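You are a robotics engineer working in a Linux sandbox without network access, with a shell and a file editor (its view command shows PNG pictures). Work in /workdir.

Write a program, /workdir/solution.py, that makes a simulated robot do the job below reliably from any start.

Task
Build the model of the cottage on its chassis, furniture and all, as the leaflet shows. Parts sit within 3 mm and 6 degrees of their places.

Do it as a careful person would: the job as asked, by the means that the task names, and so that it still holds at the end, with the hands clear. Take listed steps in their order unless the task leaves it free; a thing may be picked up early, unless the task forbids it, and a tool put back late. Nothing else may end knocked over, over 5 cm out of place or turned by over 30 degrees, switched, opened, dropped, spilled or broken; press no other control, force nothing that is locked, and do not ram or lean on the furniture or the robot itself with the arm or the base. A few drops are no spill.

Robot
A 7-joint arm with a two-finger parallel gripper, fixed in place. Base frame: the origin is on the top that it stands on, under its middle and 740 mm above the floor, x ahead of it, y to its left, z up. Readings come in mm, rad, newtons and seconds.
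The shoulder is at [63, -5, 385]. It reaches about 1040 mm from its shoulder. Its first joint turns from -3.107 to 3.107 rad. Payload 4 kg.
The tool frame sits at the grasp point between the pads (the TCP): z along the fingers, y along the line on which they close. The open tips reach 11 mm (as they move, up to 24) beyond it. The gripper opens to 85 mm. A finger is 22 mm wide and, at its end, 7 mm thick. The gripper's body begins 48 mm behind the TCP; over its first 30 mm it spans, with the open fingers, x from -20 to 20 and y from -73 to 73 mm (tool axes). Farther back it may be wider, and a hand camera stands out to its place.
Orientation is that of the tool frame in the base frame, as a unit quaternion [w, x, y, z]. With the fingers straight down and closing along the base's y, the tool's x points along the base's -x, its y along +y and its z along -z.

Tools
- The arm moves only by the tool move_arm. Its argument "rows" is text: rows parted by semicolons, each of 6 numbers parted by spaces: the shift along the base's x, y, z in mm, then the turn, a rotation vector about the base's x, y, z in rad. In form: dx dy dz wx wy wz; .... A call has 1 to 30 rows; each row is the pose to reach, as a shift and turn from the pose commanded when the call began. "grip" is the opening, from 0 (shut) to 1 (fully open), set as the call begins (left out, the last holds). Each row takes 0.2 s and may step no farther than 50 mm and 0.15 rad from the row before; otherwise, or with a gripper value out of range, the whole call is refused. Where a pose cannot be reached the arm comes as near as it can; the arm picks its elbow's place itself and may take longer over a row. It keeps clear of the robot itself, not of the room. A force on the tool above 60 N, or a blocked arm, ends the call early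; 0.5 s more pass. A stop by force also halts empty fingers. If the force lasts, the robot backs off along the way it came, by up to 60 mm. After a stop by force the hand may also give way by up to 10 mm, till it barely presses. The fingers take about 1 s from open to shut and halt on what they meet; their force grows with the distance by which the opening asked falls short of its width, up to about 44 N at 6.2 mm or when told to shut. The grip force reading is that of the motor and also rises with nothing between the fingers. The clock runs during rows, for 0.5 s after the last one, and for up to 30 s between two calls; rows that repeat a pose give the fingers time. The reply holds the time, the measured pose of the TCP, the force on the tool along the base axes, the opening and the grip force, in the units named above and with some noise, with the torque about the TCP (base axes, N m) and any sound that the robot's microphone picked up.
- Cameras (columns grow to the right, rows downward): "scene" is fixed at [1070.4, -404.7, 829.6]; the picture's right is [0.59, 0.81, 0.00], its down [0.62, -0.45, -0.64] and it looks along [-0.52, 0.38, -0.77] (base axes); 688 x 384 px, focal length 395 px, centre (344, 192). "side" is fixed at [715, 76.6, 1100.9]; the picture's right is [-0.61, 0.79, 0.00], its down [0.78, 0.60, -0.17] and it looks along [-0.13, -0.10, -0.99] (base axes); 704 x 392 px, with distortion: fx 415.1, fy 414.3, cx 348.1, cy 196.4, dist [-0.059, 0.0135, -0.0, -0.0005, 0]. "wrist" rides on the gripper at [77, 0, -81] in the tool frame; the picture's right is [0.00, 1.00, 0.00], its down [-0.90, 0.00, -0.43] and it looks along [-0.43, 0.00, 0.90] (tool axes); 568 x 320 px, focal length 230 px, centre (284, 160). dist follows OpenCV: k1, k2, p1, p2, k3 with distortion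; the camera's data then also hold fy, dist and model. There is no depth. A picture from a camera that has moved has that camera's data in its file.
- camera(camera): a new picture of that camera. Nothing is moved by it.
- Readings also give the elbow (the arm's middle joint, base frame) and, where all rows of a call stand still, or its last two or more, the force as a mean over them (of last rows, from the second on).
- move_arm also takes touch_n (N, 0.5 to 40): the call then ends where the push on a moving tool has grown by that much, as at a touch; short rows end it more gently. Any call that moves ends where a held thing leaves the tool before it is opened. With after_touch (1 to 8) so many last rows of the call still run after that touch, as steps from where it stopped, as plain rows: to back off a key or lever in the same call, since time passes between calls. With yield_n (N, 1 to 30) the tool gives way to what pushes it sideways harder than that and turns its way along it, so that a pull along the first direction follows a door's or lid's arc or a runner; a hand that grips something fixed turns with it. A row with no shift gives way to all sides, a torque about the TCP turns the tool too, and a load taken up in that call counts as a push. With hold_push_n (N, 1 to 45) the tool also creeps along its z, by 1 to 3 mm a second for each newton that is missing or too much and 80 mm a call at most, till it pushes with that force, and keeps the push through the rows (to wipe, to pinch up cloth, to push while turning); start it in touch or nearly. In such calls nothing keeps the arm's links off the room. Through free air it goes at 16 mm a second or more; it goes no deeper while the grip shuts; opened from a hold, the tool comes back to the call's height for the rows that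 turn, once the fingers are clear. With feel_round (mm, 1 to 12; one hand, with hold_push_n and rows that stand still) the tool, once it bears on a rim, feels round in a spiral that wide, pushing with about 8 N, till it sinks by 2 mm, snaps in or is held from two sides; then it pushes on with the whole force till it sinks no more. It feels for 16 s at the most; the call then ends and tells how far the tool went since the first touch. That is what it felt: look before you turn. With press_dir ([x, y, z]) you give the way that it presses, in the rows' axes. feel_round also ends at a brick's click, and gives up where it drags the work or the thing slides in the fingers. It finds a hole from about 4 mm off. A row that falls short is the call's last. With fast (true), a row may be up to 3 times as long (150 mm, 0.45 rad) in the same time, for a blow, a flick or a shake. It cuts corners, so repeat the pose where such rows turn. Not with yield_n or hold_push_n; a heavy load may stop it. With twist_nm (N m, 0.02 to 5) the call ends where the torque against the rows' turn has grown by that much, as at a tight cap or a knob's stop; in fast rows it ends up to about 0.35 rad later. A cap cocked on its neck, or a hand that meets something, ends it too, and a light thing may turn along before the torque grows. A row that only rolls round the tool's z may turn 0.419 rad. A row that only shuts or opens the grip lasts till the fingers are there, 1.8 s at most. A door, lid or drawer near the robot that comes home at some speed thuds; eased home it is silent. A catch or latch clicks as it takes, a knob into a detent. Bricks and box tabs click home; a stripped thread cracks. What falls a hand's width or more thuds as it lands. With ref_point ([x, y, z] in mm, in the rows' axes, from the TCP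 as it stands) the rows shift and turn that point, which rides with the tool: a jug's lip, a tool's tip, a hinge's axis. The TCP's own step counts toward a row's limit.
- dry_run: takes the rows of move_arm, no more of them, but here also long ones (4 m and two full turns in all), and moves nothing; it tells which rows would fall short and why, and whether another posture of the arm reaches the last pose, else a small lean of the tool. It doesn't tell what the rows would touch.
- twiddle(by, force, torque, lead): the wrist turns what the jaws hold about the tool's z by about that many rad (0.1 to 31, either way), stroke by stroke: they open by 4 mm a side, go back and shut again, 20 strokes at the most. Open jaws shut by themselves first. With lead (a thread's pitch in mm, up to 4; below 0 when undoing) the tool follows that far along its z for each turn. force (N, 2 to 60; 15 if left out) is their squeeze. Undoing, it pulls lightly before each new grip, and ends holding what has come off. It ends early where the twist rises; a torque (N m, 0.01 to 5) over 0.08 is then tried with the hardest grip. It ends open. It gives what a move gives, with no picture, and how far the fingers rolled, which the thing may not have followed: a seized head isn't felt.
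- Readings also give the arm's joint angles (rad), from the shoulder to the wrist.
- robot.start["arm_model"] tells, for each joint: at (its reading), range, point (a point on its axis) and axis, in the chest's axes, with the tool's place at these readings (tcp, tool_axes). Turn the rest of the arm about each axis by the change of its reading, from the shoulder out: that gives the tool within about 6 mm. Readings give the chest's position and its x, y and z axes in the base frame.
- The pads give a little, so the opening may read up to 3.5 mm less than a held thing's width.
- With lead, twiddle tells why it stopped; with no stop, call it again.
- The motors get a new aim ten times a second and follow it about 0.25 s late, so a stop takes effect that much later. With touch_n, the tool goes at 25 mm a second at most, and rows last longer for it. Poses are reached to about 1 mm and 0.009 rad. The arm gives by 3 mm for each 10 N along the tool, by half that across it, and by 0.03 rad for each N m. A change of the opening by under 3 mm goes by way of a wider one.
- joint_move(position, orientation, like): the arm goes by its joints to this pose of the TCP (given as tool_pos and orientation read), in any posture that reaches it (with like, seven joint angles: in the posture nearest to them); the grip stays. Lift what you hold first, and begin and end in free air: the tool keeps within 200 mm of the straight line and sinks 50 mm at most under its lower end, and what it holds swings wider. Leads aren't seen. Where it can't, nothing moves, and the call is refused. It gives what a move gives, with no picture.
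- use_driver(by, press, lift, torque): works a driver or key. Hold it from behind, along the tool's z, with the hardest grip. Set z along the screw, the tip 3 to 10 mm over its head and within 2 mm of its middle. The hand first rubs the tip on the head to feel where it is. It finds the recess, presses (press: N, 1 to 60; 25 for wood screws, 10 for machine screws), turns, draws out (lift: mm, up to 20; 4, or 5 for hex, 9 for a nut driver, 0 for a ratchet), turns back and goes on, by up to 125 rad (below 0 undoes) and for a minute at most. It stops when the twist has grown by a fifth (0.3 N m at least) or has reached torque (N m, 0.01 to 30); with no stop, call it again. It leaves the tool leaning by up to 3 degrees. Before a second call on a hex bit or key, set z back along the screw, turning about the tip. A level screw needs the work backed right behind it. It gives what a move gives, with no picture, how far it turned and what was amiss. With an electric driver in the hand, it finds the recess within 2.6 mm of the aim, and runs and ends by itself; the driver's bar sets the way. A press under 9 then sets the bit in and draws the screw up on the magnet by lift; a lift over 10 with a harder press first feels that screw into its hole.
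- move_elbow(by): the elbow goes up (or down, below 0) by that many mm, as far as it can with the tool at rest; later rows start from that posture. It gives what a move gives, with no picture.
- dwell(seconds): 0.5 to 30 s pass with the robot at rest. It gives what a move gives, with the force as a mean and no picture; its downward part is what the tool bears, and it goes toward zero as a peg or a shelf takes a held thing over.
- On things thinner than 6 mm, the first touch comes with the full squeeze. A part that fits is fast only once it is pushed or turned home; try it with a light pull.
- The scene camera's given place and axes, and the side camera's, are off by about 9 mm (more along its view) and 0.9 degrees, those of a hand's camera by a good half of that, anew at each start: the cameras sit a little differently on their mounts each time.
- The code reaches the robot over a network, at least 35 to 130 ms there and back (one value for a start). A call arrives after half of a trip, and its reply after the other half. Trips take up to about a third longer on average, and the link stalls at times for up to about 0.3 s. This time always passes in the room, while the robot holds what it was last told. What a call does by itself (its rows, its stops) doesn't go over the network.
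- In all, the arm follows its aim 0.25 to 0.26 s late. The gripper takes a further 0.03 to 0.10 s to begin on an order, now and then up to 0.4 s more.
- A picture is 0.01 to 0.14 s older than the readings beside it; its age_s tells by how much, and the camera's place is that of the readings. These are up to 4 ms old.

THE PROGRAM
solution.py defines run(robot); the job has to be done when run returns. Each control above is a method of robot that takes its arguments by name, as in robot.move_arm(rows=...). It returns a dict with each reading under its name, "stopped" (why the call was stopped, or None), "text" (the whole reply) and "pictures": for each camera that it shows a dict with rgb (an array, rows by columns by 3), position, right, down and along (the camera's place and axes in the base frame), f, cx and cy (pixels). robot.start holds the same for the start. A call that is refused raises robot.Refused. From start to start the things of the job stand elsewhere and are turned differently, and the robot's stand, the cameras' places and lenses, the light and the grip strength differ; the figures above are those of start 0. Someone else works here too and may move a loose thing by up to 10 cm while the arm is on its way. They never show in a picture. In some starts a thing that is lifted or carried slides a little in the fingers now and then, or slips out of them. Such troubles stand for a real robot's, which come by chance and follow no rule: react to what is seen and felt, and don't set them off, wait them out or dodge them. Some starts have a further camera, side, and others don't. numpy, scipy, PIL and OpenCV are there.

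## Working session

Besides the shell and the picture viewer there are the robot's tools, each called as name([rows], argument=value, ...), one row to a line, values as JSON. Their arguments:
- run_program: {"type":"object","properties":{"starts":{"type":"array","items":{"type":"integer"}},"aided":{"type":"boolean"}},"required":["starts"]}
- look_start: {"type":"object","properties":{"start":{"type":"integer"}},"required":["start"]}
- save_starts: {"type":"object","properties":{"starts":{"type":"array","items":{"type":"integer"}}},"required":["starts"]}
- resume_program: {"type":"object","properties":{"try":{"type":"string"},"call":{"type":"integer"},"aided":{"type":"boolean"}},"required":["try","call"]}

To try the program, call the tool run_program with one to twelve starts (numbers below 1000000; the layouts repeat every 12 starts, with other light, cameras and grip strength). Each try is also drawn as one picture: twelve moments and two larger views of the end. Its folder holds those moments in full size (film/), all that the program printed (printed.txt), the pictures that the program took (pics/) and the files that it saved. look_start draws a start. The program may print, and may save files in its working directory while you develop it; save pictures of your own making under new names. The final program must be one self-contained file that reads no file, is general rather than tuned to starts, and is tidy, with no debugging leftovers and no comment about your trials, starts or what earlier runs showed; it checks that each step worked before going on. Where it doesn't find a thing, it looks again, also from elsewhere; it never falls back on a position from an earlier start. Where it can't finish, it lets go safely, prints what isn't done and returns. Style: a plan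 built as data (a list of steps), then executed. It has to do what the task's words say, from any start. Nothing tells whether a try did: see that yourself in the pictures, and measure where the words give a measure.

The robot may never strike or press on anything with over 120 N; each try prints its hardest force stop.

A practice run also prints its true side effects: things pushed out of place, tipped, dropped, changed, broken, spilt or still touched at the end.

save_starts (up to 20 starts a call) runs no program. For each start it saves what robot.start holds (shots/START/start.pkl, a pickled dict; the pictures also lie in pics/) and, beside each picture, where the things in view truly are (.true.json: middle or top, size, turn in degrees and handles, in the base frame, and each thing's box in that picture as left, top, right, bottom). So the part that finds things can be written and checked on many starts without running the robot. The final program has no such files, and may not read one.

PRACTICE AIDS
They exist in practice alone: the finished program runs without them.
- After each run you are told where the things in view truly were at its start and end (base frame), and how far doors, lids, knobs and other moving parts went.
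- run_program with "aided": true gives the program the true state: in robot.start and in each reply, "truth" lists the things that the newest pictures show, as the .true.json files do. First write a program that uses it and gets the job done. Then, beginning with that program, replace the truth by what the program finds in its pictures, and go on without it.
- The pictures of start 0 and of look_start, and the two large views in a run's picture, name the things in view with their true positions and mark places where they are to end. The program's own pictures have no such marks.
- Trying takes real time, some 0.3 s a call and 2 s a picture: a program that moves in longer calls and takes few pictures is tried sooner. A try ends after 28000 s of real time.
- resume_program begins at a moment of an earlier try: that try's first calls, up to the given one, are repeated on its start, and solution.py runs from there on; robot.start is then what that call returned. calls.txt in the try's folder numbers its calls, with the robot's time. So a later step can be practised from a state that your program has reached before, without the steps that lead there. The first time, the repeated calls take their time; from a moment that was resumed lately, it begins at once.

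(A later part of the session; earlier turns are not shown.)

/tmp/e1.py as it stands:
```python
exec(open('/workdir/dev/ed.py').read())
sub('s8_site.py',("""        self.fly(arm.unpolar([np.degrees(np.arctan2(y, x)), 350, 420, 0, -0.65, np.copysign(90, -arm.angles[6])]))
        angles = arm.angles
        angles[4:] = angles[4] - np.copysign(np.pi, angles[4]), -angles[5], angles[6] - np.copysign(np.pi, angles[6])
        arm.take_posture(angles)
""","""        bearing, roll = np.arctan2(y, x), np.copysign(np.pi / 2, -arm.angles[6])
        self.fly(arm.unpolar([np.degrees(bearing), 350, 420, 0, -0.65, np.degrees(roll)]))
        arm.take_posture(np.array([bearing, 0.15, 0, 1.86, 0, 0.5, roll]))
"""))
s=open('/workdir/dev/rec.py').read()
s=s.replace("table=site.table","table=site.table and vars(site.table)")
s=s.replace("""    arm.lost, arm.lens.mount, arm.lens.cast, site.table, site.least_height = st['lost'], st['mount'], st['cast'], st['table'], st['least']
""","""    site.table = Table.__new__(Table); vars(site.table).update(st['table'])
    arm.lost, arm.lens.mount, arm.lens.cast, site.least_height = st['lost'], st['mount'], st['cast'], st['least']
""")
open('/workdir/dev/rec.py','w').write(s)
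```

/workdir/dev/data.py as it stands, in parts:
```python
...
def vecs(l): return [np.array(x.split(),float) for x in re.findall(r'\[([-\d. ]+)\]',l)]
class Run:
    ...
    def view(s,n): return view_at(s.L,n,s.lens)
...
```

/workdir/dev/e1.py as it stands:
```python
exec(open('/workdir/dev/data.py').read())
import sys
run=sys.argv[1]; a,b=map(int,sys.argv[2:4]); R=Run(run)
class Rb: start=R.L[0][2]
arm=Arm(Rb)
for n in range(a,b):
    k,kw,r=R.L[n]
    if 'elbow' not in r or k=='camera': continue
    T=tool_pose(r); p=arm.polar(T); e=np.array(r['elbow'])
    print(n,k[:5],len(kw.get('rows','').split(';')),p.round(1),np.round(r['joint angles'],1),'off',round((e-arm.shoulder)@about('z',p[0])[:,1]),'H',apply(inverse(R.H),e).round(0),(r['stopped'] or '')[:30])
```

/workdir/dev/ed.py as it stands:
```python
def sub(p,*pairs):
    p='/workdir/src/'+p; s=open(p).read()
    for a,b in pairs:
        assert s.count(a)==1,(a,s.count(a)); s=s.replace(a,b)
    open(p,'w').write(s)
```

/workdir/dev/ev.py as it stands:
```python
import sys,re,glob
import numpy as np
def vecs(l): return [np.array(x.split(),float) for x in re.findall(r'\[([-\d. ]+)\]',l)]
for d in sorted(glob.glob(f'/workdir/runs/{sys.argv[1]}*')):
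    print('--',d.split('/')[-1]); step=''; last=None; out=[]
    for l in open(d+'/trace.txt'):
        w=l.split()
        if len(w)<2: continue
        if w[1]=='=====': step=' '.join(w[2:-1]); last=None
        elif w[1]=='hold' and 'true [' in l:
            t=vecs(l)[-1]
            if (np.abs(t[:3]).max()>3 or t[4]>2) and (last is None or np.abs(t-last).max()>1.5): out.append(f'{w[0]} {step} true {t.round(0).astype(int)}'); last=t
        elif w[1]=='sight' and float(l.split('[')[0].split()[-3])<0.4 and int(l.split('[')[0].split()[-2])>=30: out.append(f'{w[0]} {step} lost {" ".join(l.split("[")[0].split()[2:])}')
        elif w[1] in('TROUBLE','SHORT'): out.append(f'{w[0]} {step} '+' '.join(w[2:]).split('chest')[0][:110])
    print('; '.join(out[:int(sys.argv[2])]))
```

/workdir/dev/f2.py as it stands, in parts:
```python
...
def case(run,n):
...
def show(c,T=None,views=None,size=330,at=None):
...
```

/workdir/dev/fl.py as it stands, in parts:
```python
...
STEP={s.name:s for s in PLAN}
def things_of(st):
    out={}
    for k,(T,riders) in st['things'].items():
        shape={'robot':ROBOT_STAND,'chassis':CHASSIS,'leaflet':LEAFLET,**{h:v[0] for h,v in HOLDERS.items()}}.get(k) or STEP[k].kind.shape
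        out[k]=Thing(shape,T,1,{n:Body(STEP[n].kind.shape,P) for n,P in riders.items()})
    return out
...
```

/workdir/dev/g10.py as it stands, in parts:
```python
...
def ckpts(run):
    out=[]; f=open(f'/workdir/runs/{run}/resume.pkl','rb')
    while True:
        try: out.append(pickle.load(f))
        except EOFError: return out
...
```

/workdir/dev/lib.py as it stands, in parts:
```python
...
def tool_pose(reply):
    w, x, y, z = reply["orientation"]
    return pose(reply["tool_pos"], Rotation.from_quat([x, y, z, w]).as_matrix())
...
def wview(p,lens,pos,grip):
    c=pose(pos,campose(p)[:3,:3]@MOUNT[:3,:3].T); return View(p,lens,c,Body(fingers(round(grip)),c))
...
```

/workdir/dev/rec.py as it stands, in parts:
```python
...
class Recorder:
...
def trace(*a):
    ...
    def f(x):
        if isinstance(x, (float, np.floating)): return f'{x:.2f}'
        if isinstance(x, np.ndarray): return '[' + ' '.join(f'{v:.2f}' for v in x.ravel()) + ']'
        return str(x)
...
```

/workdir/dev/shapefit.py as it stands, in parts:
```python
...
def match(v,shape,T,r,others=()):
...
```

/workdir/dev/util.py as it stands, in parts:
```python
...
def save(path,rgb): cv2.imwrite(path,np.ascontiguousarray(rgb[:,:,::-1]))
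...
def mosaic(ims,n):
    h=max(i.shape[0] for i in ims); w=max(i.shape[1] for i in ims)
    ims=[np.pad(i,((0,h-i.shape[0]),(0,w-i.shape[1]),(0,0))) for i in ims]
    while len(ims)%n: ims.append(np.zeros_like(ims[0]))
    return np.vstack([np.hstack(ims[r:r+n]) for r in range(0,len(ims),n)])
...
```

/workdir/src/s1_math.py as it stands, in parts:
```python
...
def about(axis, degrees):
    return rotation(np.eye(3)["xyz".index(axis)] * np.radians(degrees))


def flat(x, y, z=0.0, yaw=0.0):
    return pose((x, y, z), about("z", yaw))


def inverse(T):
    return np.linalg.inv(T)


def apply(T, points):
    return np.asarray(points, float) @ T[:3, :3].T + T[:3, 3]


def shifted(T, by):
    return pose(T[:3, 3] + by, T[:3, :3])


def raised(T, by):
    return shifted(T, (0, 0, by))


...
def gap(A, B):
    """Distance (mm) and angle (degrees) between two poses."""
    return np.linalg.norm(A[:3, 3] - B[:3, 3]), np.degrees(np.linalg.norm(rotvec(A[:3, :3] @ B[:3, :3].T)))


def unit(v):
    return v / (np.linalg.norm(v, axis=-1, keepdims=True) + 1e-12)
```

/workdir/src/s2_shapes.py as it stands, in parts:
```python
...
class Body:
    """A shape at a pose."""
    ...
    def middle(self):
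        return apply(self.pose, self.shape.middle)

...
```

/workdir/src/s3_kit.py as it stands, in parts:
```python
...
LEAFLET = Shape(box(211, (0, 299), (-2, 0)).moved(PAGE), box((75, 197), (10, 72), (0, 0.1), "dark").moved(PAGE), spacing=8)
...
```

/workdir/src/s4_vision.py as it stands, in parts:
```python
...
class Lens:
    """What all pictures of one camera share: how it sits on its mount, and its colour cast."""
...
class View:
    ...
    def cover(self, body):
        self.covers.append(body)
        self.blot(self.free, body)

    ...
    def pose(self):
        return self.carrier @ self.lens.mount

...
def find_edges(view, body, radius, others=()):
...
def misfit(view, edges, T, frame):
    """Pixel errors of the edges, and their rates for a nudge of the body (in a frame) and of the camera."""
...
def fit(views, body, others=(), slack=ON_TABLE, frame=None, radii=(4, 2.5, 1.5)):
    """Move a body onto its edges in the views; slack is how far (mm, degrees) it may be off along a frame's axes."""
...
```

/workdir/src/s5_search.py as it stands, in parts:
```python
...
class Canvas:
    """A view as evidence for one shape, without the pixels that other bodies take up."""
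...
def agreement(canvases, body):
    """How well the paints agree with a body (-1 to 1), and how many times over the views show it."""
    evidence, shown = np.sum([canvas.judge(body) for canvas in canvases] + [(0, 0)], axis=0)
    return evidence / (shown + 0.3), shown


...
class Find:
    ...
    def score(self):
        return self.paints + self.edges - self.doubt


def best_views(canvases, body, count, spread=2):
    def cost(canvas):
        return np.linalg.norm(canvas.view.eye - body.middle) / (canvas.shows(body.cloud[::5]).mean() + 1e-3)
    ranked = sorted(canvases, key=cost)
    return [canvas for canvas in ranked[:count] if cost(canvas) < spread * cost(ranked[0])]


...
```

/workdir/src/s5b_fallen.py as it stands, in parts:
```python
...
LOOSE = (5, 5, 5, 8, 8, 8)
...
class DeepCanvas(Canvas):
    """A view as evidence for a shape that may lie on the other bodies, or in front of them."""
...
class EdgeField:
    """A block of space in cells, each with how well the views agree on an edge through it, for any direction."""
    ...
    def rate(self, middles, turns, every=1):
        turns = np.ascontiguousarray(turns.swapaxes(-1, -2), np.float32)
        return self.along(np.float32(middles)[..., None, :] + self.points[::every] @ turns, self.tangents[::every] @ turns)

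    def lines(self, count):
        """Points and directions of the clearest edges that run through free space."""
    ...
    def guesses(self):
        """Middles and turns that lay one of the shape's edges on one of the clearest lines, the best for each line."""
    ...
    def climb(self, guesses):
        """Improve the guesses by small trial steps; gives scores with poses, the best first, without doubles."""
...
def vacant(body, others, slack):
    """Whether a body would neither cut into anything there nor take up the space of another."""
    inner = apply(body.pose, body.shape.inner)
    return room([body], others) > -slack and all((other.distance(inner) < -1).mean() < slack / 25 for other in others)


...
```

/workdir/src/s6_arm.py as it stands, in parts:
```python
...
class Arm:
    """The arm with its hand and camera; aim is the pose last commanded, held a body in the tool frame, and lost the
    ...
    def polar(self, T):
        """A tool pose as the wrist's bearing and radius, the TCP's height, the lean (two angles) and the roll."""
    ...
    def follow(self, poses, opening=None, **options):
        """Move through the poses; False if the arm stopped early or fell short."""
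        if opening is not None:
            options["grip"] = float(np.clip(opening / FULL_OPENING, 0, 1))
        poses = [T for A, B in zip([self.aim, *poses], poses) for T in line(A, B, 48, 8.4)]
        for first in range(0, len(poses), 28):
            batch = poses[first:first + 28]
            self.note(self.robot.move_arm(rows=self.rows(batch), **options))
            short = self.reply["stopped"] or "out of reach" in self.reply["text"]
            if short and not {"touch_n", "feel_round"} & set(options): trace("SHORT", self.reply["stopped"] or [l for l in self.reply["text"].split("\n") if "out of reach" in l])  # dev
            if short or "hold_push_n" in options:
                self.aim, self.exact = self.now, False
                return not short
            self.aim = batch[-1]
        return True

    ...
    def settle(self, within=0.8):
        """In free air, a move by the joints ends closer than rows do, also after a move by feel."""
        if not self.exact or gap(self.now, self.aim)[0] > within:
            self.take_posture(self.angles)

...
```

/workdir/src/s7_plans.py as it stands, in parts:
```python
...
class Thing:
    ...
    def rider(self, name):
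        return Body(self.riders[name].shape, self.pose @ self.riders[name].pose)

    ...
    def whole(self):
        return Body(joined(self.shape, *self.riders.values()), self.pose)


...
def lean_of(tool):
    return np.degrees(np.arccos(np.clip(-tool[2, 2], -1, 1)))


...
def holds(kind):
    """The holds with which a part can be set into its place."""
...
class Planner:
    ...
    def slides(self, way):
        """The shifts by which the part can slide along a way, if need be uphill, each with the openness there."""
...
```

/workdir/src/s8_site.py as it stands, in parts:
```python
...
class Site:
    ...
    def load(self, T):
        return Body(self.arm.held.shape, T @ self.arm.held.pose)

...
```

```bash
cd /workdir && cat > dev/e2.py <<'EOF'
exec(open('/workdir/dev/data.py').read())
for d in sorted(glob.glob(f'/workdir/runs/{sys.argv[1]}*')):
    run=d.split('/')[-1]; R=Run(run)
    class Rb: start=R.L[0][2]
    arm=Arm(Rb); out=[]; ymax=-1e9
    for n,(k,kw,r) in enumerate(R.L):
        if 'elbow' not in r or k=='camera': continue
        T=tool_pose(r); p=arm.polar(T); e=np.array(r['elbow']); off=(e-arm.shoulder)@about('z',p[0])[:,1]; y=apply(inverse(R.H),e)[1]; ymax=max(y,ymax)
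        if abs(off)>170 or 'blocked' in (r['stopped'] or ''): out.append(f'#{n} off {off:.0f} lean {lean_of(T):.0f} y {y:.0f} z {e[2]:.0f}'+('!!' if 'blocked' in (r['stopped'] or '') else ''))
    print(run,'shoulder y',apply(inverse(R.H),arm.shoulder)[1].round(),'ymax',round(ymax),'; '.join(out[:8]))
EOF
python dev/e2.py 023; python dev/e1.py 023_start177 543 549; grep -h " hold " runs/02[03]*/trace.txt runs/01[4-9]*/trace.txt | wc -l; python dev/ev.py 023 6 | cut -c1-400
```

```text
023_start168 shoulder y 198.0 ymax 351 
023_start169 shoulder y 167.0 ymax 269 #10 off -210 lean 0 y 236 z 707; #476 off 250 lean 45 y -168 z 477; #478 off 254 lean 45 y -195 z 437; #479 off 265 lean 45 y -210 z 411; #480 off 264 lean 45 y -210 z 413; #481 off 267 lean 45 y -207 z 428
023_start170 shoulder y 186.0 ymax 331 #85 off 183 lean 45 y -101 z 531; #87 off 189 lean 45 y -110 z 487; #88 off 189 lean 45 y -110 z 487; #89 off 192 lean 45 y -129 z 537; #90 off 193 lean 45 y -131 z 536; #91 off 193 lean 45 y -131 z 536; #125 off 196 lean 0 y -127 z 639; #127 off 199 lean 0 y -130 z 640
023_start171 shoulder y 238.0 ymax 303 #10 off -177 lean 0 y 215 z 725; #337 off -192 lean 45 y 172 z 588; #339 off -202 lean 45 y 165 z 541; #340 off -203 lean 45 y 166 z 541; #341 off -193 lean 45 y 217 z 595; #342 off -190 lean 45 y 215 z 590; #343 off -190 lean 45 y 215 z 590; #434 off -214 lean 20 y 93 z 672
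023_start172 shoulder y 266.0 ymax 270 #115 off 173 lean 0 y 72 z 689; #235 off 191 lean 45 y 219 z 594; #236 off 191 lean 45 y 220 z 591; #238 off 200 lean 45 y 213 z 544; #239 off 200 lean 45 y 213 z 544; #240 off 201 lean 45 y 270 z 596; #241 off 201 lean 45 y 268 z 597; #242 off 201 lean 45 y 268 z 597
023_start173 shoulder y 251.0 ymax 369 
023_start174 shoulder y 144.0 ymax 429 #77 off 220 lean 0 y -229 z 561; #78 off 214 lean 0 y -225 z 564; #80 off 212 lean 0 y -232 z 538; #81 off 207 lean 0 y -228 z 545; #82 off 205 lean 0 y -235 z 528; #83 off 197 lean 0 y -226 z 536; #84 off 197 lean 0 y -226 z 536; #85 off 197 lean 0 y -225 z 547
023_start175 shoulder y 124.0 ymax 278 #244 off -213 lean 45 y 224 z 545; #246 off -219 lean 45 y 226 z 497; #247 off -227 lean 45 y 234 z 496; #248 off -219 lean 45 y 278 z 551; #249 off -216 lean 45 y 273 z 550; #250 off -216 lean 45 y 273 z 554; #559 off 210 lean 15 y -184 z 670; #561 off 210 lean 15 y -187 z 669
023_start176 shoulder y 171.0 ymax 472 #180 off -264 lean 52 y 472 z 514!!
023_start177 shoulder y 131.0 ymax 353 #130 off -183 lean 60 y 204 z 380; #132 off -178 lean 57 y 193 z 369; #133 off -178 lean 57 y 193 z 369; #134 off -173 lean 57 y 226 z 396; #136 off -175 lean 57 y 229 z 399; #416 off 224 lean 45 y -212 z 596; #460 off 275 lean 70 y -272 z 349; #461 off 276 lean 70 y -270 z 348
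023_start178 shoulder y 214.0 ymax 274 #33 off 182 lean 0 y -27 z 721; #37 off -177 lean 0 y -35 z 715; #38 off -173 lean 0 y -32 z 718; #109 off -254 lean 45 y 213 z 453; #111 off -259 lean 45 y 213 z 401; #112 off -259 lean 45 y 213 z 401; #113 off -258 lean 45 y 258 z 457; #114 off -258 lean 45 y 258 z 457
023_start179 shoulder y 244.0 ymax 326 #89 off 182 lean 45 y -132 z 475; #91 off 191 lean 45 y -144 z 454; #92 off 187 lean 45 y -141 z 454; #93 off 190 lean 45 y -148 z 440; #94 off 189 lean 45 y -147 z 444; #95 off 189 lean 45 y -147 z 444; #96 off 189 lean 45 y -147 z 444; #97 off 184 lean 45 y -131 z 473
543 joint 1 [-35.7 438.4 139.1  -0.8  -0.7 -51.1] [-0.1  1.2  0.9  1.9 -0.6 -0.3 -0.6] off 199 H [ 330. -263.  515.] 
544 move_ 1 [-35.7 438.1 139.2  -0.8  -0.7 -51.1] [-0.1  1.2  0.9  1.9 -0.6 -0.3 -0.6] off 203 H [ 332. -266.  514.] 
545 move_ 1 [-35.7 438.  139.5  -0.8  -0.7 -51.2] [-0.4  1.1  0.3  1.9 -1.  -0.7  0.1] off 70 H [ 218. -196.  590.] 
546 move_ 25 [-93.5 625.  179.5   1.2   0.1 -82.6] [-2.1  1.8 -1.6  1.1 -2.6 -1.   1.5] off -182 H [ 38. 353. 314.] stopped in row 24: the arm was
547 move_ 1 [-93.5 625.4 180.3   1.2   0.1 -82.6] [-2.1  1.8 -1.6  1.1 -2.6 -1.   1.5] off -182 H [ 38. 353. 314.] 
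548 move_ 1 [-93.5 624.2 179.5   1.2   0.1 -82.8] [-2.   1.6 -1.2  1.1 -3.  -1.   1.7] off -178 H [ 31. 349. 378.] 
2007
-- 023_start168
#94 bed 188.40 it slipped from the fingers; #180 end wall 348.00 it slipped from the fingers; #304 post 1 620.90 it slipped from the fingers
-- 023_start169
#72 kitchen 151.30 it slipped from the fingers; #269 railing 509.50 it slipped from the fingers; #302 railing 509.50 true [ 0  0 -1  0 90]; #450 window 879.20 it slipped from the fingers; #549 main roof 1081.90 true [0 0 3 0 4]
-- 023_start170
#52 sofa 97.70 it slipped from the fingers; #346 post 2 660.60 true [ 0  0 16  0  1]; #348 post 2 660.60 no way down; #354 post 2 660.60 no way down; #360 post 2 660.60 no way down; #361 post 2 660.60 the way down to its place is not clear
-- 023_start171
#172 partition 329.90 it slipped from the fingers; #247 long wall 524.10 it slipped from the fingers; #326 long wall 524.10 the fingers did not close on it; #338 long wall 524.10 true [ 0  0  0 19 90]; #347 long wall 524.10 lost long wall 0.06 97 0.00; #349 long wall 524.10 lost long wall 0.04 63 0.00
-- 023_start172
#148 end wall 274.70 true [0 0 5 0 0]; #172 partition 329.10 it slipped from the fingers; #237 partition 329.10 true [-1  0  0 18 90]; #328 railing 682.70 it slipped from the fingers; #546 main roof 1096.30 it slipped from the fingers
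-- 023_start173
#55 sofa 115.70 it slipped from the fingers; #125 sofa 115.70 there is no way to take hold of it; #176 sofa 494.50 there is no way to take hold of it; #193 entrance wall 504.20 it slipped from the fingers; #321 railing 794.80 it slipped from the fingers
-- 023_start174
#51 sofa 94.00 it slipped from the fingers; #89 sofa 94.00 true [ 1  0 -1  0 90]; #208 end wall 422.70 it slipped from the fingers; #240 end wall 422.70 true [ 0  0 -2 14 91]; #345 railing 727.80 it slipped from the fingers
-- 023_start175
#74 kitchen 146.50 lost kitchen 0.10 103 0.00; #94 kitchen 146.50 the fingers did not close on it; #213 notched wall 377.30 it slipped from the fingers; #284 long wall 557.70 true [-2  1 14  0  1]; #286 long wall 557.70 no way down; #313 railing 613.10 it slipped from the fingers
-- 023_start176
#119 entrance wall 218.50 it slipped from the fingers; #152 entrance wall 218.50 true [ 0  0  0  0 89]; #166 entrance wall 218.50 true [ 0  0  0 17 90]; #180 entrance wall 218.50 stopped in row 22: the arm was blocked (upper arm on something outside); the commanded pose is now the measure; #180 entrance wall 218.50 the arm was held up on its way; #251 partition 489.40 it slipped from the fingers
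-- 023_start177
#98 bed 205.80 it slipped from the fingers; #131 bed 205.80 true [0 0 1 0 4]; #148 bed 205.80 true [0 0 4 0 0]; #194 end wall 435.50 true [-5  1 18  0  4]; #197 end wall 435.50 true [-3  2 12  0  2]; #202 end wall 435.50 it does not go into its place
-- 023_start178
#78 sofa 158.80 it slipped from the fingers; #291 long wall 611.00 it slipped from the fingers; #324 long wall 611.00 true [ 0  0  0 16 90]; #331 long wall 611.00 lost long wall 0.00 97 0.00; #335 long wall 611.00 lost long wall 0.00 185 0.00; #414 long wall 611.00 the fingers did not close on it
-- 023_start179
#58 sofa 121.10 it slipped from the fingers; #101 sofa 121.10 lost sofa 0.00 70 0.00; #124 sofa 121.10 the fingers did not close on it; #362 post 1 777.50 it slipped from the fingers; #395 post 1 777.50 true [  0   0   0 -28  90]; #413 post 1 777.50 true [  0   0   0   1 180]
```

```bash
cd /workdir && python - <<'EOF'
import glob,re,collections
import numpy as np
N=0; slips=[]; slides=[]
for d in sorted(glob.glob('runs/0*')):
    try: L=[l.rstrip() for l in open(d+'/trace.txt')]
    except: continue
    if sum('=====' in l for l in L)<8: continue
    N+=1; step=''; last=0
    for i,l in enumerate(L):
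        w=l.split()
        if len(w)<2: continue
        if w[1]=='=====': step=' '.join(x for x in w[2:] if not re.fullmatch(r'[\d.]{3,}',x)); last=0
        if 'slipped' in l and 'INJECTED' not in L[i-1]: slips.append(f'{d[5:8]}/{d[14:]}:{step}')
        if w[1]=='grip': last=0
        if w[1]=='hold' and 'true [' in l:
            t=np.array(re.findall(r'\[([-\d. ]+)\]',l)[-1].split(),float)
            if 2.5<np.linalg.norm(t[:3])<40 and not last: slides.append(f'{d[5:8]}/{d[14:]}{w[0]}:{step} {np.linalg.norm(t[:3]):.0f}/{t[4]:.0f}'); last=1
print(N,len(slips),slips); print(len(slides),slides)
EOF
```

```text
39 5 ['016/144:entrance wall', '017/155:end wall', '017/155:chimney', '020/161:bed', '023/177:post 3']
40 ['013/121#79:kitchen 3/0', '013/121#104:bed 3/0', '013/121#199:notched wall 3/0', '013/121#288:post 2 3/2', '013/121#310:post 3 3/1', '014/132#278:notched wall 4/1', '014/132#294:long wall 4/2', '014/134#113:bed 4/0', '014/134#468:main roof 4/4', '014/135#211:notched wall 5/6', '014/135#234:long wall 4/0', '014/135#266:railing 4/0', '014/135#342:post 3 4/1', '014/135#357:post 4 3/1', '014/136#160:bed 3/1', '014/137#314:long wall 4/3', '014/139#107:kitchen 3/0', '014/139#259:notched wall 4/4', '014/139#441:window 9/13', '014/142#237:partition 4/1', '014/142#315:notched wall 3/2', '014/142#370:railing 10/0', '014/142#499:window 4/0', '014/143#125:kitchen 3/0', '014/143#272:notched wall 3/1', '017/155#70:kitchen 3/3', '020/158#408:railing 10/90', '020/158#422:railing 10/180', '020/159#366:long wall 18/3', '020/161#297:long wall 4/0', '020/161#605:main roof 11/2', '023/169#549:main roof 3/4', '023/170#346:post 2 16/1', '023/172#148:end wall 5/0', '023/173#191:entrance wall 3/0', '023/175#284:long wall 14/1', '023/177#148:bed 4/0', '023/177#194:end wall 19/4',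 '023/178#647:post 2 4/7', '023/179#536:post 4 5/8']
```

```bash
cd /workdir && cat > dev/h1.py <<'EOF'
exec(open('/workdir/dev/g10.py').read().split("if __name__=='__main__':\n  for")[0])
out=[]
for d in sorted(glob.glob('/workdir/runs/02[03]*')):
    run=d.split('/')[-1]
    try: R=Run(run); CK=ckpts(run)
    except Exception as e: continue
    g=None; first=True
    for l in R.lines:
        w=l.split()
        if len(w)<2: continue
        n=int(w[0][1:])
        if w[1]=='grip': g=n; first=True
        if w[1]=='hold' and g:
            ck=[c for c in CK if c['n']<=g][-1]; name=ck['step']; th=things_of({'things':{k:v[:2] for k,v in ck['things'].items()}})
            o=next((t for t in th.values() if name in t.riders),None)
            if not o and name not in th: continue
            part=o.rider(name) if o else th[name].whole()
            tool=tool_pose(R.L[g][2]); held=inverse(tool)@part.pose
            if np.linalg.norm(apply(held,part.shape.middle))>90: continue
            v=R.view(n); b=Body(part.shape,v.carrier@held); size=np.sort(part.shape.high-part.shape.low)
            tr=[t for t in R.L[n][2].get('truth') or [] if np.abs(np.sort(t['size'])-size).max()<7]
            t=min(tr,key=lambda t:np.linalg.norm(t['centre']-b.middle)) if tr else None
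            off=None if t is None or np.linalg.norm(t['centre']-b.middle)>30 else t['centre']-b.middle
            p=R.L[n][2]['pictures']['wrist']
            out.append(dict(run=run,n=n,name=name,held=held,off=off,first=first,pic={**p,'rgb':np.asarray(p['rgb'],np.uint8)},pos=v.carrier[:3,3],grip=[R.L[i][2]['grip_width'] for i in range(n) if 'grip_width' in R.L[i][2]][-1],mount=R.lens.mount,cast=R.lens.cast,leaf=th['leaflet'].pose)); first=False
pickle.dump(out,open('/tmp/holds.pkl','wb')); print(len(out),sum(o['first'] for o in out))
for o in out:
    if o['off'] is not None and np.linalg.norm(o['off'])>3: print(o['run'][-3:],o['n'],o['name'],o['off'].round(),end='; ')
EOF
python dev/h1.py
```

```text
754 398
158 408 railing [-3. 10.  0.]; 158 422 railing [-1.  1.  9.]; 158 425 railing [-1.  0.  9.]; 159 383 long wall [ 3. -0. -0.]; 160 252 bed [-5. -0. -3.]; 160 267 bed [ 3.  1. -1.]; 160 310 bed [-5. 11. -0.]; 160 313 bed [-5. 11. -0.]; 160 338 entrance wall [ 1. -6.  1.]; 160 341 entrance wall [ 1. -5.  1.]; 160 461 end wall [ 3. -3.  0.]; 160 464 end wall [ 4. -2.  1.]; 161 297 long wall [-1.  0. -4.]; 161 300 long wall [-1. -0. -5.]; 161 605 main roof [  0.   1. -11.]; 161 608 main roof [  0.   1. -11.]; 162 263 end wall [ 2. -2. -2.]; 162 266 end wall [ 3. -1. -1.]; 162 364 end wall [ 1. 10.  1.]; 162 379 end wall [-1.  2. 11.]; 162 382 end wall [-1.  2. 12.]; 162 433 partition [-3. -6.  1.]; 162 436 partition [-3. -7.  0.]; 163 241 entrance wall [-1.  2. -5.]; 163 244 entrance wall [-1.  2. -4.]; 165 230 end wall [8. 5. 1.]; 165 244 end wall [0. 1. 9.]; 165 247 end wall [ 1.  0. 10.]; 169 549 main roof [-1.  1. -3.]; 169 552 main roof [ 0.  1. -3.]; 170 346 post 2 [  1.   0. -16.]; 170 352 post 2 [  1.   1. -16.]; 170 358 post 2 [  0.   0. -16.]; 170 364 post 2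 [  1.   0. -16.]; 172 148 end wall [-0.  1. -5.]; 172 151 end wall [ 0.  0. -4.]; 175 284 long wall [  0.  -0. -14.]; 175 290 long wall [ -0.   0. -14.]; 175 293 long wall [ -1.  -0. -14.]; 177 148 bed [-1.  0. -4.]; 177 151 bed [-1.  1. -4.]; 177 194 end wall [  0.   0. -19.]; 177 197 end wall [ -0.   1. -19.]; 177 206 end wall [  0.   0. -17.]; 178 647 post 2 [-4.  1. -0.]; 178 650 post 2 [-5.  0.  1.]; 179 536 post 4 [1. 5. 1.]; 179 539 post 4 [-0.  5. -0.]; 
```

```bash
cd /workdir && cat > dev/h2.py <<'EOF'
exec(open('/workdir/dev/f2.py').read())
H=pickle.load(open('/tmp/holds.pkl','rb'))
def mk(o):
    lens=Lens(o['mount']); lens.cast=o['cast']; v=wview(o['pic'],lens,o['pos'],o['grip']); v.cover(Body(LEAFLET,o['leaf'])); return v
def hyps(v,part,tool):
    down=unit((np.array([0,0,-1.])@tool[:3,:3])*(1,0,1))@tool[:3,:3].T
    out=[]
    cv=Canvas(v,part.shape)
    for d in (None,0,4,8,12,16,20):
        if d is None: f=fit([v],part,slack=(0.3,0.5,0.3,0.3,0.3,0.3),frame=tool,radii=(2,1.5))
        else: f=fit([v],Body(part.shape,shifted(part.pose,d*down)),slack=(1,0.5,2,0.3,4,0.3),frame=tool,radii=(5,2.5,1.5))
        b=Body(part.shape,f.pose); e=find_edges(v,b,1.5); err,rates,_=misfit(v,e,f.pose,tool)
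        hit=e.weight*np.exp(-(err/0.8)**2); info=np.abs(rates[:,:3]@(down@tool[:3,:3]))
        out.append((f.share,f.count,hit,info,agreement([cv],b)[0],f.pose))
    return out
if __name__=='__main__':
  rng=np.random.default_rng(0); res=[]
  part_=int(sys.argv[1])
  for i,o in enumerate([o for o in H if o['first']]):
    if i%2!=part_: continue
    v=mk(o); shape=STEP[o['name']].kind.shape; tool=v.carrier; T=tool@o['held']
    if T[2,2]<0.98: continue
    real=o['off'] is not None and np.linalg.norm(o['off'])>2
    if real and np.linalg.norm(o['off'][:2])>2 or real and o['off'][2]>0: continue
    for d in ([0] if real else [0,rng.uniform(4,20)]):
        a=rng.uniform(-4,4)*(d>0)
        A=raised(tool@pose(rot=about('y',a))@o['held'],d); true=apply(T,shape.middle)+(o['off'] if real else 0)
        hs=hyps(v,Body(shape,A),tool)
        res.append(dict(name=o['name'],run=o['run'],n=o['n'],d=d,real=real,hs=[h[:5] for h in hs],err=[apply(h[5],shape.middle)-true for h in hs],rot=[gap(h[5],T)[1] for h in hs]))
  pickle.dump(res,open(f'/tmp/h2_{part_}.pkl','wb'))
EOF
time (python dev/h2.py 0 & python dev/h2.py 1; wait)
cat > dev/h3.py <<'EOF'
import pickle,numpy as np,collections
R=sum([pickle.load(open(f'/tmp/h2_{k}.pkl','rb')) for k in (0,1)],[])
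def test(label,score,margin,verbose=False):
    fp=collections.Counter(); fn=collections.Counter(); n0=n1=0; L=[]
    for r in R:
        s=[score(*h) for h in r['hs']]; s[0]+=margin; k=int(np.argmax(s)); e=np.linalg.norm(r['err'][k]); nm=r['name'].split()[0] if 'post' in r['name'] else r['name']
        if r['d']==0 and not r['real']:
            n0+=1
            if k and e>2: fp[nm]+=1
        else:
            n1+=1
            if e>3: fn[nm]+=1
            if r['real']: L.append(f"{r['run'][-3:]} {nm} {np.linalg.norm(r['err'][0]):.0f}>{e:.1f}")
    print(label,margin,'FP',sum(fp.values()),'/',n0,dict(fp),'FN',sum(fn.values()),'/',n1,dict(fn)); 
    if verbose: print(L)
def wshare(hit,info,p=2): w=info**p; return (hit@w)/(w.sum()+1e-9+2*w.max(initial=0))
if __name__=='__main__':
  for m in (0.05,0.12,0.2): test('share',lambda s,c,h,i,a:s,m)
  for m in (0.1,0.2,0.3): test('share+info',lambda s,c,h,i,a:s+wshare(h,i),m)
  for m in (0.1,0.2,0.3): test('share+paint',lambda s,c,h,i,a:s+a,m)
  for m in (0.15,0.25,0.35): test('all',lambda s,c,h,i,a:s+a+wshare(h,i),m,True)
EOF
python dev/h3.py
```

```text
share 0.05 FP 63 / 328 {'entrance wall': 5, 'post': 34, 'railing': 7, 'steps': 2, 'notched wall': 3, 'chimney': 1, 'end wall': 2, 'bed': 1, 'kitchen': 1, 'sofa': 1, 'porch roof': 4, 'long wall': 1, 'partition': 1} FN 57 / 339 {'entrance wall': 12, 'end wall': 6, 'sofa': 1, 'long wall': 8, 'porch roof': 2, 'notched wall': 4, 'railing': 4, 'post': 15, 'chimney': 1, 'partition': 3, 'main roof': 1}
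share 0.12 FP 35 / 328 {'post': 20, 'steps': 1, 'chimney': 1, 'end wall': 2, 'notched wall': 2, 'railing': 2, 'bed': 1, 'kitchen': 1, 'porch roof': 3, 'entrance wall': 1, 'partition': 1} FN 64 / 339 {'entrance wall': 13, 'end wall': 7, 'sofa': 1, 'long wall': 8, 'porch roof': 2, 'post': 19, 'notched wall': 5, 'railing': 4, 'chimney': 1, 'partition': 3, 'main roof': 1}
share 0.2 FP 16 / 328 {'post': 6, 'steps': 1, 'chimney': 1, 'end wall': 2, 'railing': 1, 'bed': 1, 'porch roof': 2, 'entrance wall': 1, 'partition': 1} FN 95 / 339 {'entrance wall': 17, 'end wall': 9, 'notched wall': 8, 'post': 33, 'sofa': 2, 'long wall': 9, 'porch roof': 2, 'railing': 6, 'chimney': 1, 'partition': 6, 'main roof': 2}
share+info 0.1 FP 39 / 328 {'entrance wall': 5, 'post': 15, 'railing': 3, 'steps': 1, 'chimney': 2, 'end wall': 1, 'notched wall': 2, 'main roof': 1, 'bed': 1, 'kitchen': 1, 'sofa': 1, 'porch roof': 4, 'long wall': 1, 'partition': 1} FN 42 / 339 {'entrance wall': 5, 'end wall': 5, 'window': 1, 'sofa': 1, 'long wall': 7, 'post': 6, 'porch roof': 2, 'partition': 4, 'notched wall': 5, 'chimney': 1, 'railing': 3, 'main roof': 2}
share+info 0.2 FP 25 / 328 {'post': 11, 'steps': 1, 'chimney': 1, 'end wall': 1, 'railing': 2, 'bed': 1, 'notched wall': 1, 'kitchen': 1, 'entrance wall': 2, 'long wall': 1, 'porch roof': 2, 'partition': 1} FN 42 / 339 {'entrance wall': 5, 'end wall': 5, 'window': 1, 'sofa': 1, 'long wall': 7, 'post': 6, 'porch roof': 2, 'partition': 4, 'notched wall': 5, 'chimney': 1, 'railing': 3, 'main roof': 2}
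share+info 0.3 FP 17 / 328 {'post': 6, 'steps': 1, 'chimney': 1, 'end wall': 1, 'railing': 1, 'bed': 1, 'kitchen': 1, 'entrance wall': 2, 'porch roof': 2, 'partition': 1} FN 46 / 339 {'entrance wall': 7, 'end wall': 5, 'window': 1, 'sofa': 1, 'long wall': 7, 'post': 6, 'porch roof': 2, 'partition': 5, 'notched wall': 6, 'chimney': 1, 'railing': 3, 'main roof': 2}
share+paint 0.1 FP 57 / 328 {'post': 41, 'steps': 2, 'chimney': 1, 'bed': 2, 'end wall': 2, 'railing': 1, 'kitchen': 1, 'porch roof': 3, 'entrance wall': 2, 'notched wall': 1, 'partition': 1} FN 71 / 339 {'entrance wall': 13, 'end wall': 7, 'post': 28, 'sofa': 1, 'long wall': 8, 'notched wall': 2, 'railing': 5, 'chimney': 1, 'partition': 3, 'porch roof': 2, 'main roof': 1}
share+paint 0.2 FP 32 / 328 {'post': 21, 'steps': 1, 'bed': 2, 'end wall': 2, 'railing': 1, 'kitchen': 1, 'porch roof': 2, 'entrance wall': 1, 'partition': 1} FN 90 / 339 {'entrance wall': 16, 'end wall': 9, 'notched wall': 6, 'post': 29, 'sofa': 1, 'long wall': 9, 'railing': 7, 'chimney': 1, 'kitchen': 3, 'partition': 6, 'porch roof': 2, 'main roof': 1}
share+paint 0.3 FP 10 / 328 {'steps': 1, 'post': 4, 'bed': 1, 'end wall': 2, 'porch roof': 1, 'partition': 1} FN 121 / 339 {'kitchen': 7, 'entrance wall': 17, 'end wall': 13, 'notched wall': 11, 'partition': 10, 'post': 35, 'sofa': 1, 'long wall': 11, 'porch roof': 3, 'railing': 8, 'chimney': 1, 'main roof': 4}
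all 0.15 FP 39 / 328 {'entrance wall': 5, 'post': 19, 'railing': 3, 'steps': 2, 'chimney': 1, 'bed': 2, 'end wall': 1, 'notched wall': 1, 'kitchen': 1, 'porch roof': 3, 'long wall': 1} FN 38 / 339 {'entrance wall': 5, 'end wall': 5, 'window': 1, 'sofa': 1, 'long wall': 6, 'partition': 4, 'notched wall': 4, 'post': 6, 'chimney': 1, 'railing': 3, 'porch roof': 1, 'main roof': 1}
['161 long wall 4>4.4', '161 main roof 11>1.0', '175 long wall 14>2.4', '169 sofa 3>0.9', '169 bed 2>0.4', '169 main roof 3>2.4', '170 post 16>0.6', '172 end wall 5>1.5', '173 entrance wall 2>2.6', '177 bed 4>0.2', '177 end wall 19>3.9']
all 0.25 FP 25 / 328 {'post': 11, 'steps': 2, 'chimney': 1, 'bed': 2, 'end wall': 1, 'railing': 1, 'notched wall': 1, 'kitchen': 1, 'entrance wall': 2, 'long wall': 1, 'porch roof': 2} FN 40 / 339 {'entrance wall': 6, 'end wall': 5, 'window': 1, 'sofa': 1, 'long wall': 7, 'partition': 4, 'notched wall': 4, 'post': 6, 'chimney': 1, 'railing': 3, 'porch roof': 1, 'main roof': 1}
['161 long wall 4>4.4', '161 main roof 11>1.0', '175 long wall 14>2.4', '169 sofa 3>0.9', '169 bed 2>0.4', '169 main roof 3>2.4', '170 post 16>0.6', '172 end wall 5>1.5', '173 entrance wall 2>2.2', '177 bed 4>0.2', '177 end wall 19>3.9']
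all 0.35 FP 14 / 328 {'post': 4, 'steps': 1, 'chimney': 1, 'bed': 2, 'end wall': 1, 'railing': 1, 'kitchen': 1, 'entrance wall': 1, 'porch roof': 2} FN 47 / 339 {'entrance wall': 7, 'end wall': 5, 'notched wall': 6, 'window': 1, 'sofa': 1, 'long wall': 8, 'porch roof': 2, 'partition': 6, 'post': 6, 'chimney': 1, 'railing': 3, 'main roof': 1}
['161 long wall 4>4.4', '161 main roof 11>1.0', '175 long wall 14>2.4', '169 sofa 3>0.9', '169 bed 2>0.4', '169 main roof 3>2.4', '170 post 16>0.6', '172 end wall 5>1.5', '173 entrance wall 2>2.2', '177 bed 4>0.2', '177 end wall 19>3.9']
real	1m4.756s
user	2m1.946s
sys	0m2.566s
```

```bash
cd /workdir && cat >> dev/h3.py <<'EOF'
EOF
python - <<'EOF'
exec(open('/workdir/dev/h3.py').read().split("if __name__")[0])
np.set_printoptions(suppress=True,precision=2,linewidth=200)
sc=lambda s,c,h,i,a:s+a+wshare(h,i)
for r in R:
    s=np.array([sc(*h) for h in r['hs']]); s[0]+=.35; k=int(np.argmax(s)); e=np.linalg.norm(r['err'][k])
    if r['d']==0 and not r['real'] and k and e>2: print('FP',r['run'][-3:],r['n'],r['name'],r['err'][k].round(1),round(r['rot'][k],1),s)
for r in R:
    s=np.array([sc(*h) for h in r['hs']]); s[0]+=.35; k=int(np.argmax(s)); e=np.linalg.norm(r['err'][k])
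    if r['d'] and e>3 and r['run'][:3]=='023': print('FN',r['run'][-3:],r['n'],r['name'],round(r['d']),r['err'][k].round(1),round(r['rot'][k],1),s)
EOF
python - <<'EOF'
exec(open('/workdir/dev/data.py').read())
C=collections.Counter()
for d in sorted(glob.glob('/workdir/runs/02[03]*')):
    run=d.split('/')[-1]
    try: R=Run(run)
    except Exception: continue
    z={}
    for l in R.lines:
        w=l.split()
        if len(w)>2 and w[1] in('down','push'): z[int(w[0][1:])]=vecs(l)[0][2]
    for n,(k,kw,r) in enumerate(R.L):
        if 'feel_round' in kw:
            t=[re.sub(r'-?\d+\.?\d*','N',l)[:150] for l in r['text'].split('\n') if not re.match(r'(time|tool|orient|ft_|moment|grip|joint|elbow|chest|stops so)',l)]
            C[(re.sub(r'\d+','N',r['stopped'] or '-')[:70],' | '.join(t)[:260],'sank' if z[n-1]-z[n]>4 else 'no sink low' if z[n]<6 else 'no sink high')]+=1
for k,v in C.most_common(): print(v,k)
EOF
```

```text
FP 169 404 post 3 [-0.5  1.  -1.8] 0.3 [1.7  1.72 1.74 1.13 1.57 1.4  0.99]
FP 169 572 steps [-0.6 -0.6 -2.3] 2.1 [1.2  1.79 1.8  0.61 0.63 0.8  0.68]
FP 176 589 chimney [ 0.4 -0.5 -4.4] 0.1 [1.6  1.67 1.73 1.7  0.85 0.28 0.44]
FP 177 131 bed [ 1.9  0.2 -0.7] 4.0 [1.09 1.99 1.99 0.81 0.09 0.09 0.06]
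FP 177 302 end wall [ 0.1  1.2 -5.2] 1.3 [0.7  0.7  0.79 0.76 0.65 0.6  0.53]
FP 177 581 railing [-1.2 -0.6 -1.7] 3.6 [0.76 0.9  0.74 0.7  0.52 0.59 0.58]
FP 178 174 bed [-1.4  0.3 -1.8] 1.3 [1.3  1.23 1.68 1.47 0.63 0.72 0.66]
FP 178 670 post 3 [ 0.8  0.6 -2.2] 0.2 [1.41 1.15 1.54 0.95 1.41 1.44 0.81]
FP 157 72 kitchen [ 0.6 -0.   2.3] 1.9 [ 0.88  0.97  0.08 -0.04 -0.21 -0.08  0.53]
FP 159 129 entrance wall [ 1.4 -0.2  2. ] 1.7 [0.94 0.94 0.48 0.34 0.28 0.26 0.22]
FP 175 436 post 4 [ 0.6  0.5 -2.9] 0.2 [0.85 1.   1.35 0.73 1.13 1.19 0.73]
FP 176 399 post 3 [-0.2  0.5 -2.5] 0.1 [1.26 1.39 1.75 1.18 1.5  1.13 0.88]
FP 177 766 porch roof [-1.4 -1.1 -2.4] 0.4 [1.55 1.79 1.79 1.03 0.96 0.61 0.39]
FP 178 795 porch roof [-1.6  0.8 -3.1] 2.5 [1.21 1.33 1.44 1.18 0.62 0.54 0.48]
FN 168 175 end wall 7 [-0.9 -1.6  7.1] 2.5 [0.96 0.9  0.93 0.7  0.56 0.62 0.5 ]
FN 168 234 notched wall 15 [ 3.3 -2.7 12.8] 7.2 [0.92 0.64 0.67 1.23 1.03 0.99 0.77]
FN 168 352 post 1 6 [ -2.8   3.6 -13.6] 3.9 [0.8  1.05 1.03 1.22 0.61 1.01 1.25]
FN 168 543 chimney 20 [ 1.7 -1.4  6.8] 5.8 [0.77 0.44 1.21 1.28 1.55 1.53 1.17]
FN 169 199 partition 7 [0.  0.7 7.2] 0.8 [1.45 1.18 1.43 1.25 0.78 0.58 0.5 ]
FN 169 318 railing 16 [ 1.5 -0.4 -4.3] 0.5 [0.66 0.75 0.98 1.29 1.75 2.1  2.15]
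FN 169 356 post 1 5 [ -2.2   2.9 -14. ] 4.2 [1.14 0.82 1.18 1.49 0.99 1.48 1.49]
FN 170 175 entrance wall 17 [0.9 0.7 5.1] 0.5 [0.77 0.49 0.53 0.81 0.86 0.58 0.44]
FN 170 275 long wall 20 [-1.3  0.4  4. ] 1.7 [1.04 0.74 0.81 0.91 1.05 1.32 1.26]
FN 171 730 post 1 4 [-1.1 -3.3 -1.6] 2.6 [0.71 1.01 1.39 1.43 0.93 1.34 0.95]
FN 172 278 notched wall 10 [ 0.4 -0.1 10.4] 0.3 [0.96 0.62 0.71 0.88 0.79 0.76 0.74]
FN 172 502 porch roof 5 [0.1 0.1 4.7] 0.5 [0.73 0.39 0.38 0.32 0.3  0.33 0.29]
FN 173 402 post 2 5 [  0.1   3.9 -13. ] 3.7 [0.87 0.49 1.05 1.27 0.86 1.39 1.4 ]
FN 173 449 post 4 7 [  0.5   3.3 -14.1] 3.5 [0.84 0.75 1.03 1.16 0.73 1.03 1.29]
FN 177 788 main roof 12 [1.3 1.3 2.8] 1.0 [0.72 1.01 1.21 1.51 1.4  0.88 0.88]
FN 178 266 notched wall 7 [-0.2  0.6 -4.6] 1.4 [1.04 0.71 0.86 0.88 1.13 0.7  0.61]
FN 168 212 partition 12 [ 1.5  1.2 11.4] 1.9 [0.99 1.08 0.99 0.99 0.76 0.7  0.63]
FN 168 257 long wall 9 [-1.6  1.2  8.9] 2.9 [1.39 1.17 1.29 1.39 1.32 1.05 0.89]
FN 170 199 end wall 16 [-0.2  0.5  3.2] 0.9 [0.65 0.47 0.45 0.71 1.02 0.93 0.65]
FN 170 299 railing 16 [-2.6 -1.6 -3.2] 6.0 [0.79 0.4  0.75 0.86 1.05 1.03 1.17]
FN 172 305 long wall 6 [-1.5  2.2 -5.3] 3.3 [0.66 1.25 1.18 1.28 1.34 1.18 1.01]
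FN 175 147 entrance wall 6 [1.1 0.5 6.4] 1.6 [1.14 0.82 1.02 0.78 0.44 0.36 0.3 ]
FN 175 191 partition 6 [ 1.2 -0.   6.4] 1.7 [1.57 1.24 1.21 1.23 0.87 0.72 0.64]
FN 176 307 long wall 11 [ 0.  -1.5  4.8] 2.1 [1.72 1.41 1.79 1.81 1.67 1.44 0.82]
FN 177 682 post 3 10 [-2.1  1.8 -4.8] 3.0 [1.05 0.77 0.8  1.13 1.04 1.28 1.13]
FN 178 198 entrance wall 15 [2.1 1.  2.4] 2.7 [0.53 0.37 0.56 0.62 0.96 0.76 0.64]
FN 178 243 partition 15 [ 1.   1.  11.4] 1.3 [0.84 0.98 1.06 0.73 0.9  0.85 0.38]
FN 179 225 entrance wall 5 [0.8 0.2 4.8] 1.1 [0.96 0.89 0.9  0.51 0.29 0.24 0.2 ]
FN 179 316 long wall 6 [-0.5  1.7  6. ] 2.5 [1.29 1.1  1.11 1.02 0.88 0.83 0.77]
58 ('-', 'mean force: [N, N, N] | the tool went since the first touch: [N, N, N]', 'sank')
47 ('stopped in row N: it sank and bears again, or is held from two sides; ', 'mean force: [N, N, N] | the tool went since the first touch: [N, N, N] | stopped in row N: it sank and bears again, or is held from two sides; the commanded pose is now the measured one', 'sank')
5 ('-', 'mean force: [N, N, N] | the tool went since the first touch: [N, N, N]', 'no sink low')
5 ('-', 'mean force: [N, N, N] | the tool went since the first touch: [N, N, N] | hardest press of base, trunk or arm so far: N N', 'sank')
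3 ('stopped in row N: it sank and bears again, or is held from two sides; ', 'mean force: [N, N, N] | the tool went since the first touch: [N, N, N] | hardest press of base, trunk or arm so far: N N | stopped in row N: it sank and bears again, or is held from two sides; the commanded pose is now the measured one', 'sank')
2 ('-', 'mean force: [N, N, N] | the tool went since the first touch: [N, N, N]', 'no sink high')
```

```bash
cd /workdir && python - <<'EOF'
import glob,re,collections
import numpy as np
S=collections.defaultdict(list); C=collections.defaultdict(list)
for d in sorted(glob.glob('runs/02[03]*')):
    step=''
    for l in open(d+'/trace.txt'):
        w=l.split()
        if len(w)<2: continue
        if w[1]=='=====': step=' '.join(w[2:-2]).rstrip('1234 ')
        if w[1]=='sits': S[step].append((max(map(float,re.findall(r'\[([-\d. ]+)\]',l)[0].split())),d[-3:], 'False' in l))
        if w[1]=='sight':
            p=l.split('[')[0].split(); 
            if int(p[-2])>=30: C[' '.join(p[2:-3])].append((float(p[-3]),d[-3:],w[0]))
for k,v in S.items(): v.sort(); print(k,len(v),np.median([x[0] for x in v]),v[:3],sum(x[2] for x in v))
for k,v in C.items(): v.sort(); print(k,len(v),np.median([x[0] for x in v]),[x[:2] for x in v if x[0]<.52][:9])
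EOF
cat > /tmp/v.py <<'EOF'
exec(open('/workdir/dev/f2.py').read())
c=case('023_start179',474); st=c['st']; print(st['spot'])
V=c['V'][:6]; shape=c['shape']; others=c['others']
true=Body(shape,flat(398,-130,0,73))
cs=[DeepCanvas(v,shape,others) for v in V]
f=settle(best_views(cs,true,4,5),true,others,LOOSE,1.8); print(f.paints,f.edges,f.pose[:3,3])
sp=EdgeField(cs,shape,others,st['spot'],40+shape.radius); print(sp.rate(apply(f.pose,shape.middle),f.pose[:3,:3]))
for i,(s,T) in enumerate(sp.climb(sp.guesses())):
    b=Body(shape,T)
    if i<5 or np.linalg.norm(b.middle-true.middle)<25: print(i,round(s,2),b.middle.round(),T[2,2].round(2),vacant(b,others,7))
    if i>120: break
print([p.round() for p,w in sp.lines(80) if np.linalg.norm((p-true.middle)[:2])<12])
save('/tmp/a.png',mosaic(show(c,f.pose,range(6)),3))
EOF
python /tmp/v.py
```

```text
sofa 24 0.72 [(0.53, '160', False), (0.65, '160', True), (0.66, '177', False)] 1
kitchen 24 0.775 [(0.53, '160', False), (0.55, '162', False), (0.61, '179', False)] 0
bed 23 0.84 [(0.69, '160', False), (0.76, '162', False), (0.77, '173', False)] 0
entrance wall 22 0.83 [(0.75, '177', False), (0.75, '179', False), (0.76, '163', False)] 0
end wall 22 0.78 [(0.57, '162', True), (0.61, '162', False), (0.65, '165', False)] 1
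partition 19 0.86 [(0.77, '170', False), (0.79, '166', False), (0.79, '172', False)] 0
notched wall 17 0.82 [(0.71, '179', False), (0.74, '170', False), (0.76, '167', False)] 0
long wall 14 0.78 [(0.62, '172', False), (0.63, '173', False), (0.73, '177', False)] 0
railing 17 0.69 [(0.52, '158', False), (0.52, '168', False), (0.57, '159', False)] 0
post 60 0.77 [(0.56, '179', False), (0.61, '172', False), (0.62, '177', False)] 0
window 16 0.85 [(0.31, '166', False), (0.38, '166', False), (0.78, '159', False)] 0
porch roof 14 0.6799999999999999 [(0.52, '179', False), (0.59, '170', False), (0.62, '159', False)] 0
main roof 13 0.63 [(0.55, '179', False), (0.58, '170', False), (0.58, '176', False)] 0
steps 16 0.515 [(0.29, '179', False), (0.37, '179', False), (0.4, '170', False)] 0
chimney 14 0.7 [(0.51, '179', False), (0.55, '166', False), (0.59, '170', False)] 0
sofa 41 0.76 [(0.0, '179'), (0.42, '160')]
chassis 946 0.74 [(0.26, '160'), (0.27, '160'), (0.28, '160'), (0.31, '170'), (0.33, '160'), (0.36, '170'), (0.36, '170'), (0.4, '170'), (0.41, '170')]
kitchen 28 0.775 [(0.1, '175'), (0.47, '160')]
bed 39 0.81 [(0.0, '156'), (0.17, '160'), (0.36, '160'), (0.38, '160'), (0.42, '160'), (0.43, '160')]
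rack 146 0.67 [(0.3, '160'), (0.31, '160'), (0.38, '160'), (0.39, '160'), (0.41, '160'), (0.47, '160'), (0.49, '170'), (0.49, '172'), (0.51, '166')]
entrance wall 32 0.66 [(0.11, '164'), (0.3, '163'), (0.32, '163'), (0.41, '163'), (0.45, '162'), (0.5, '164'), (0.5, '165'), (0.51, '162')]
end wall 26 0.635 [(0.36, '177'), (0.4, '156'), (0.4, '162'), (0.43, '162'), (0.44, '177')]
notched wall 14 0.585 [(0.2, '165'), (0.38, '165'), (0.4, '165'), (0.41, '165'), (0.41, '165')]
railing 14 0.725 []
post stand 66 0.79 [(0.44, '179')]
partition 13 0.81 []
long wall 46 0.435 [(0.0, '178'), (0.0, '178'), (0.03, '178'), (0.04, '171'), (0.05, '178'), (0.06, '171'), (0.06, '177'), (0.07, '159'), (0.08, '177')]
window 20 0.75 [(0.18, '159')]
porch roof 23 0.59 [(0.02, '161'), (0.07, '178'), (0.12, '178'), (0.13, '161'), (0.44, '172'), (0.46, '178'), (0.48, '178')]
main roof 17 0.5 [(0.12, '159'), (0.12, '159'), (0.45, '178'), (0.46, '166'), (0.46, '174'), (0.47, '170'), (0.48, '177'), (0.48, '179'), (0.5, '176')]
post 3 5 0.73 []
chimney 18 0.765 []
steps 16 0.78 []
post 1 5 0.8 []
post 2 5 0.75 []
[ 385.92 -155.95  109.2 ]
0.39774733407986446 0.7332564997985209 [ 397.92 -130.11   -0.48]
0.16992418
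0 0.24 [ 306. -196.   48.] 0.01 True
1 0.24 [ 320. -196.   48.] 0.01 True
2 0.24 [ 319. -196.   48.] 0.02 True
3 0.24 [ 306. -196.   48.] 0.05 True
4 0.24 [ 319. -196.   48.] -0.01 True
[array([ 392., -138.,   50.], dtype=float32), array([ 404., -126.,   26.], dtype=float32), array([ 404., -126.,   36.], dtype=float32), array([ 392., -128.,   74.], dtype=float32), array([ 402., -140.,   31.], dtype=float32)]
```

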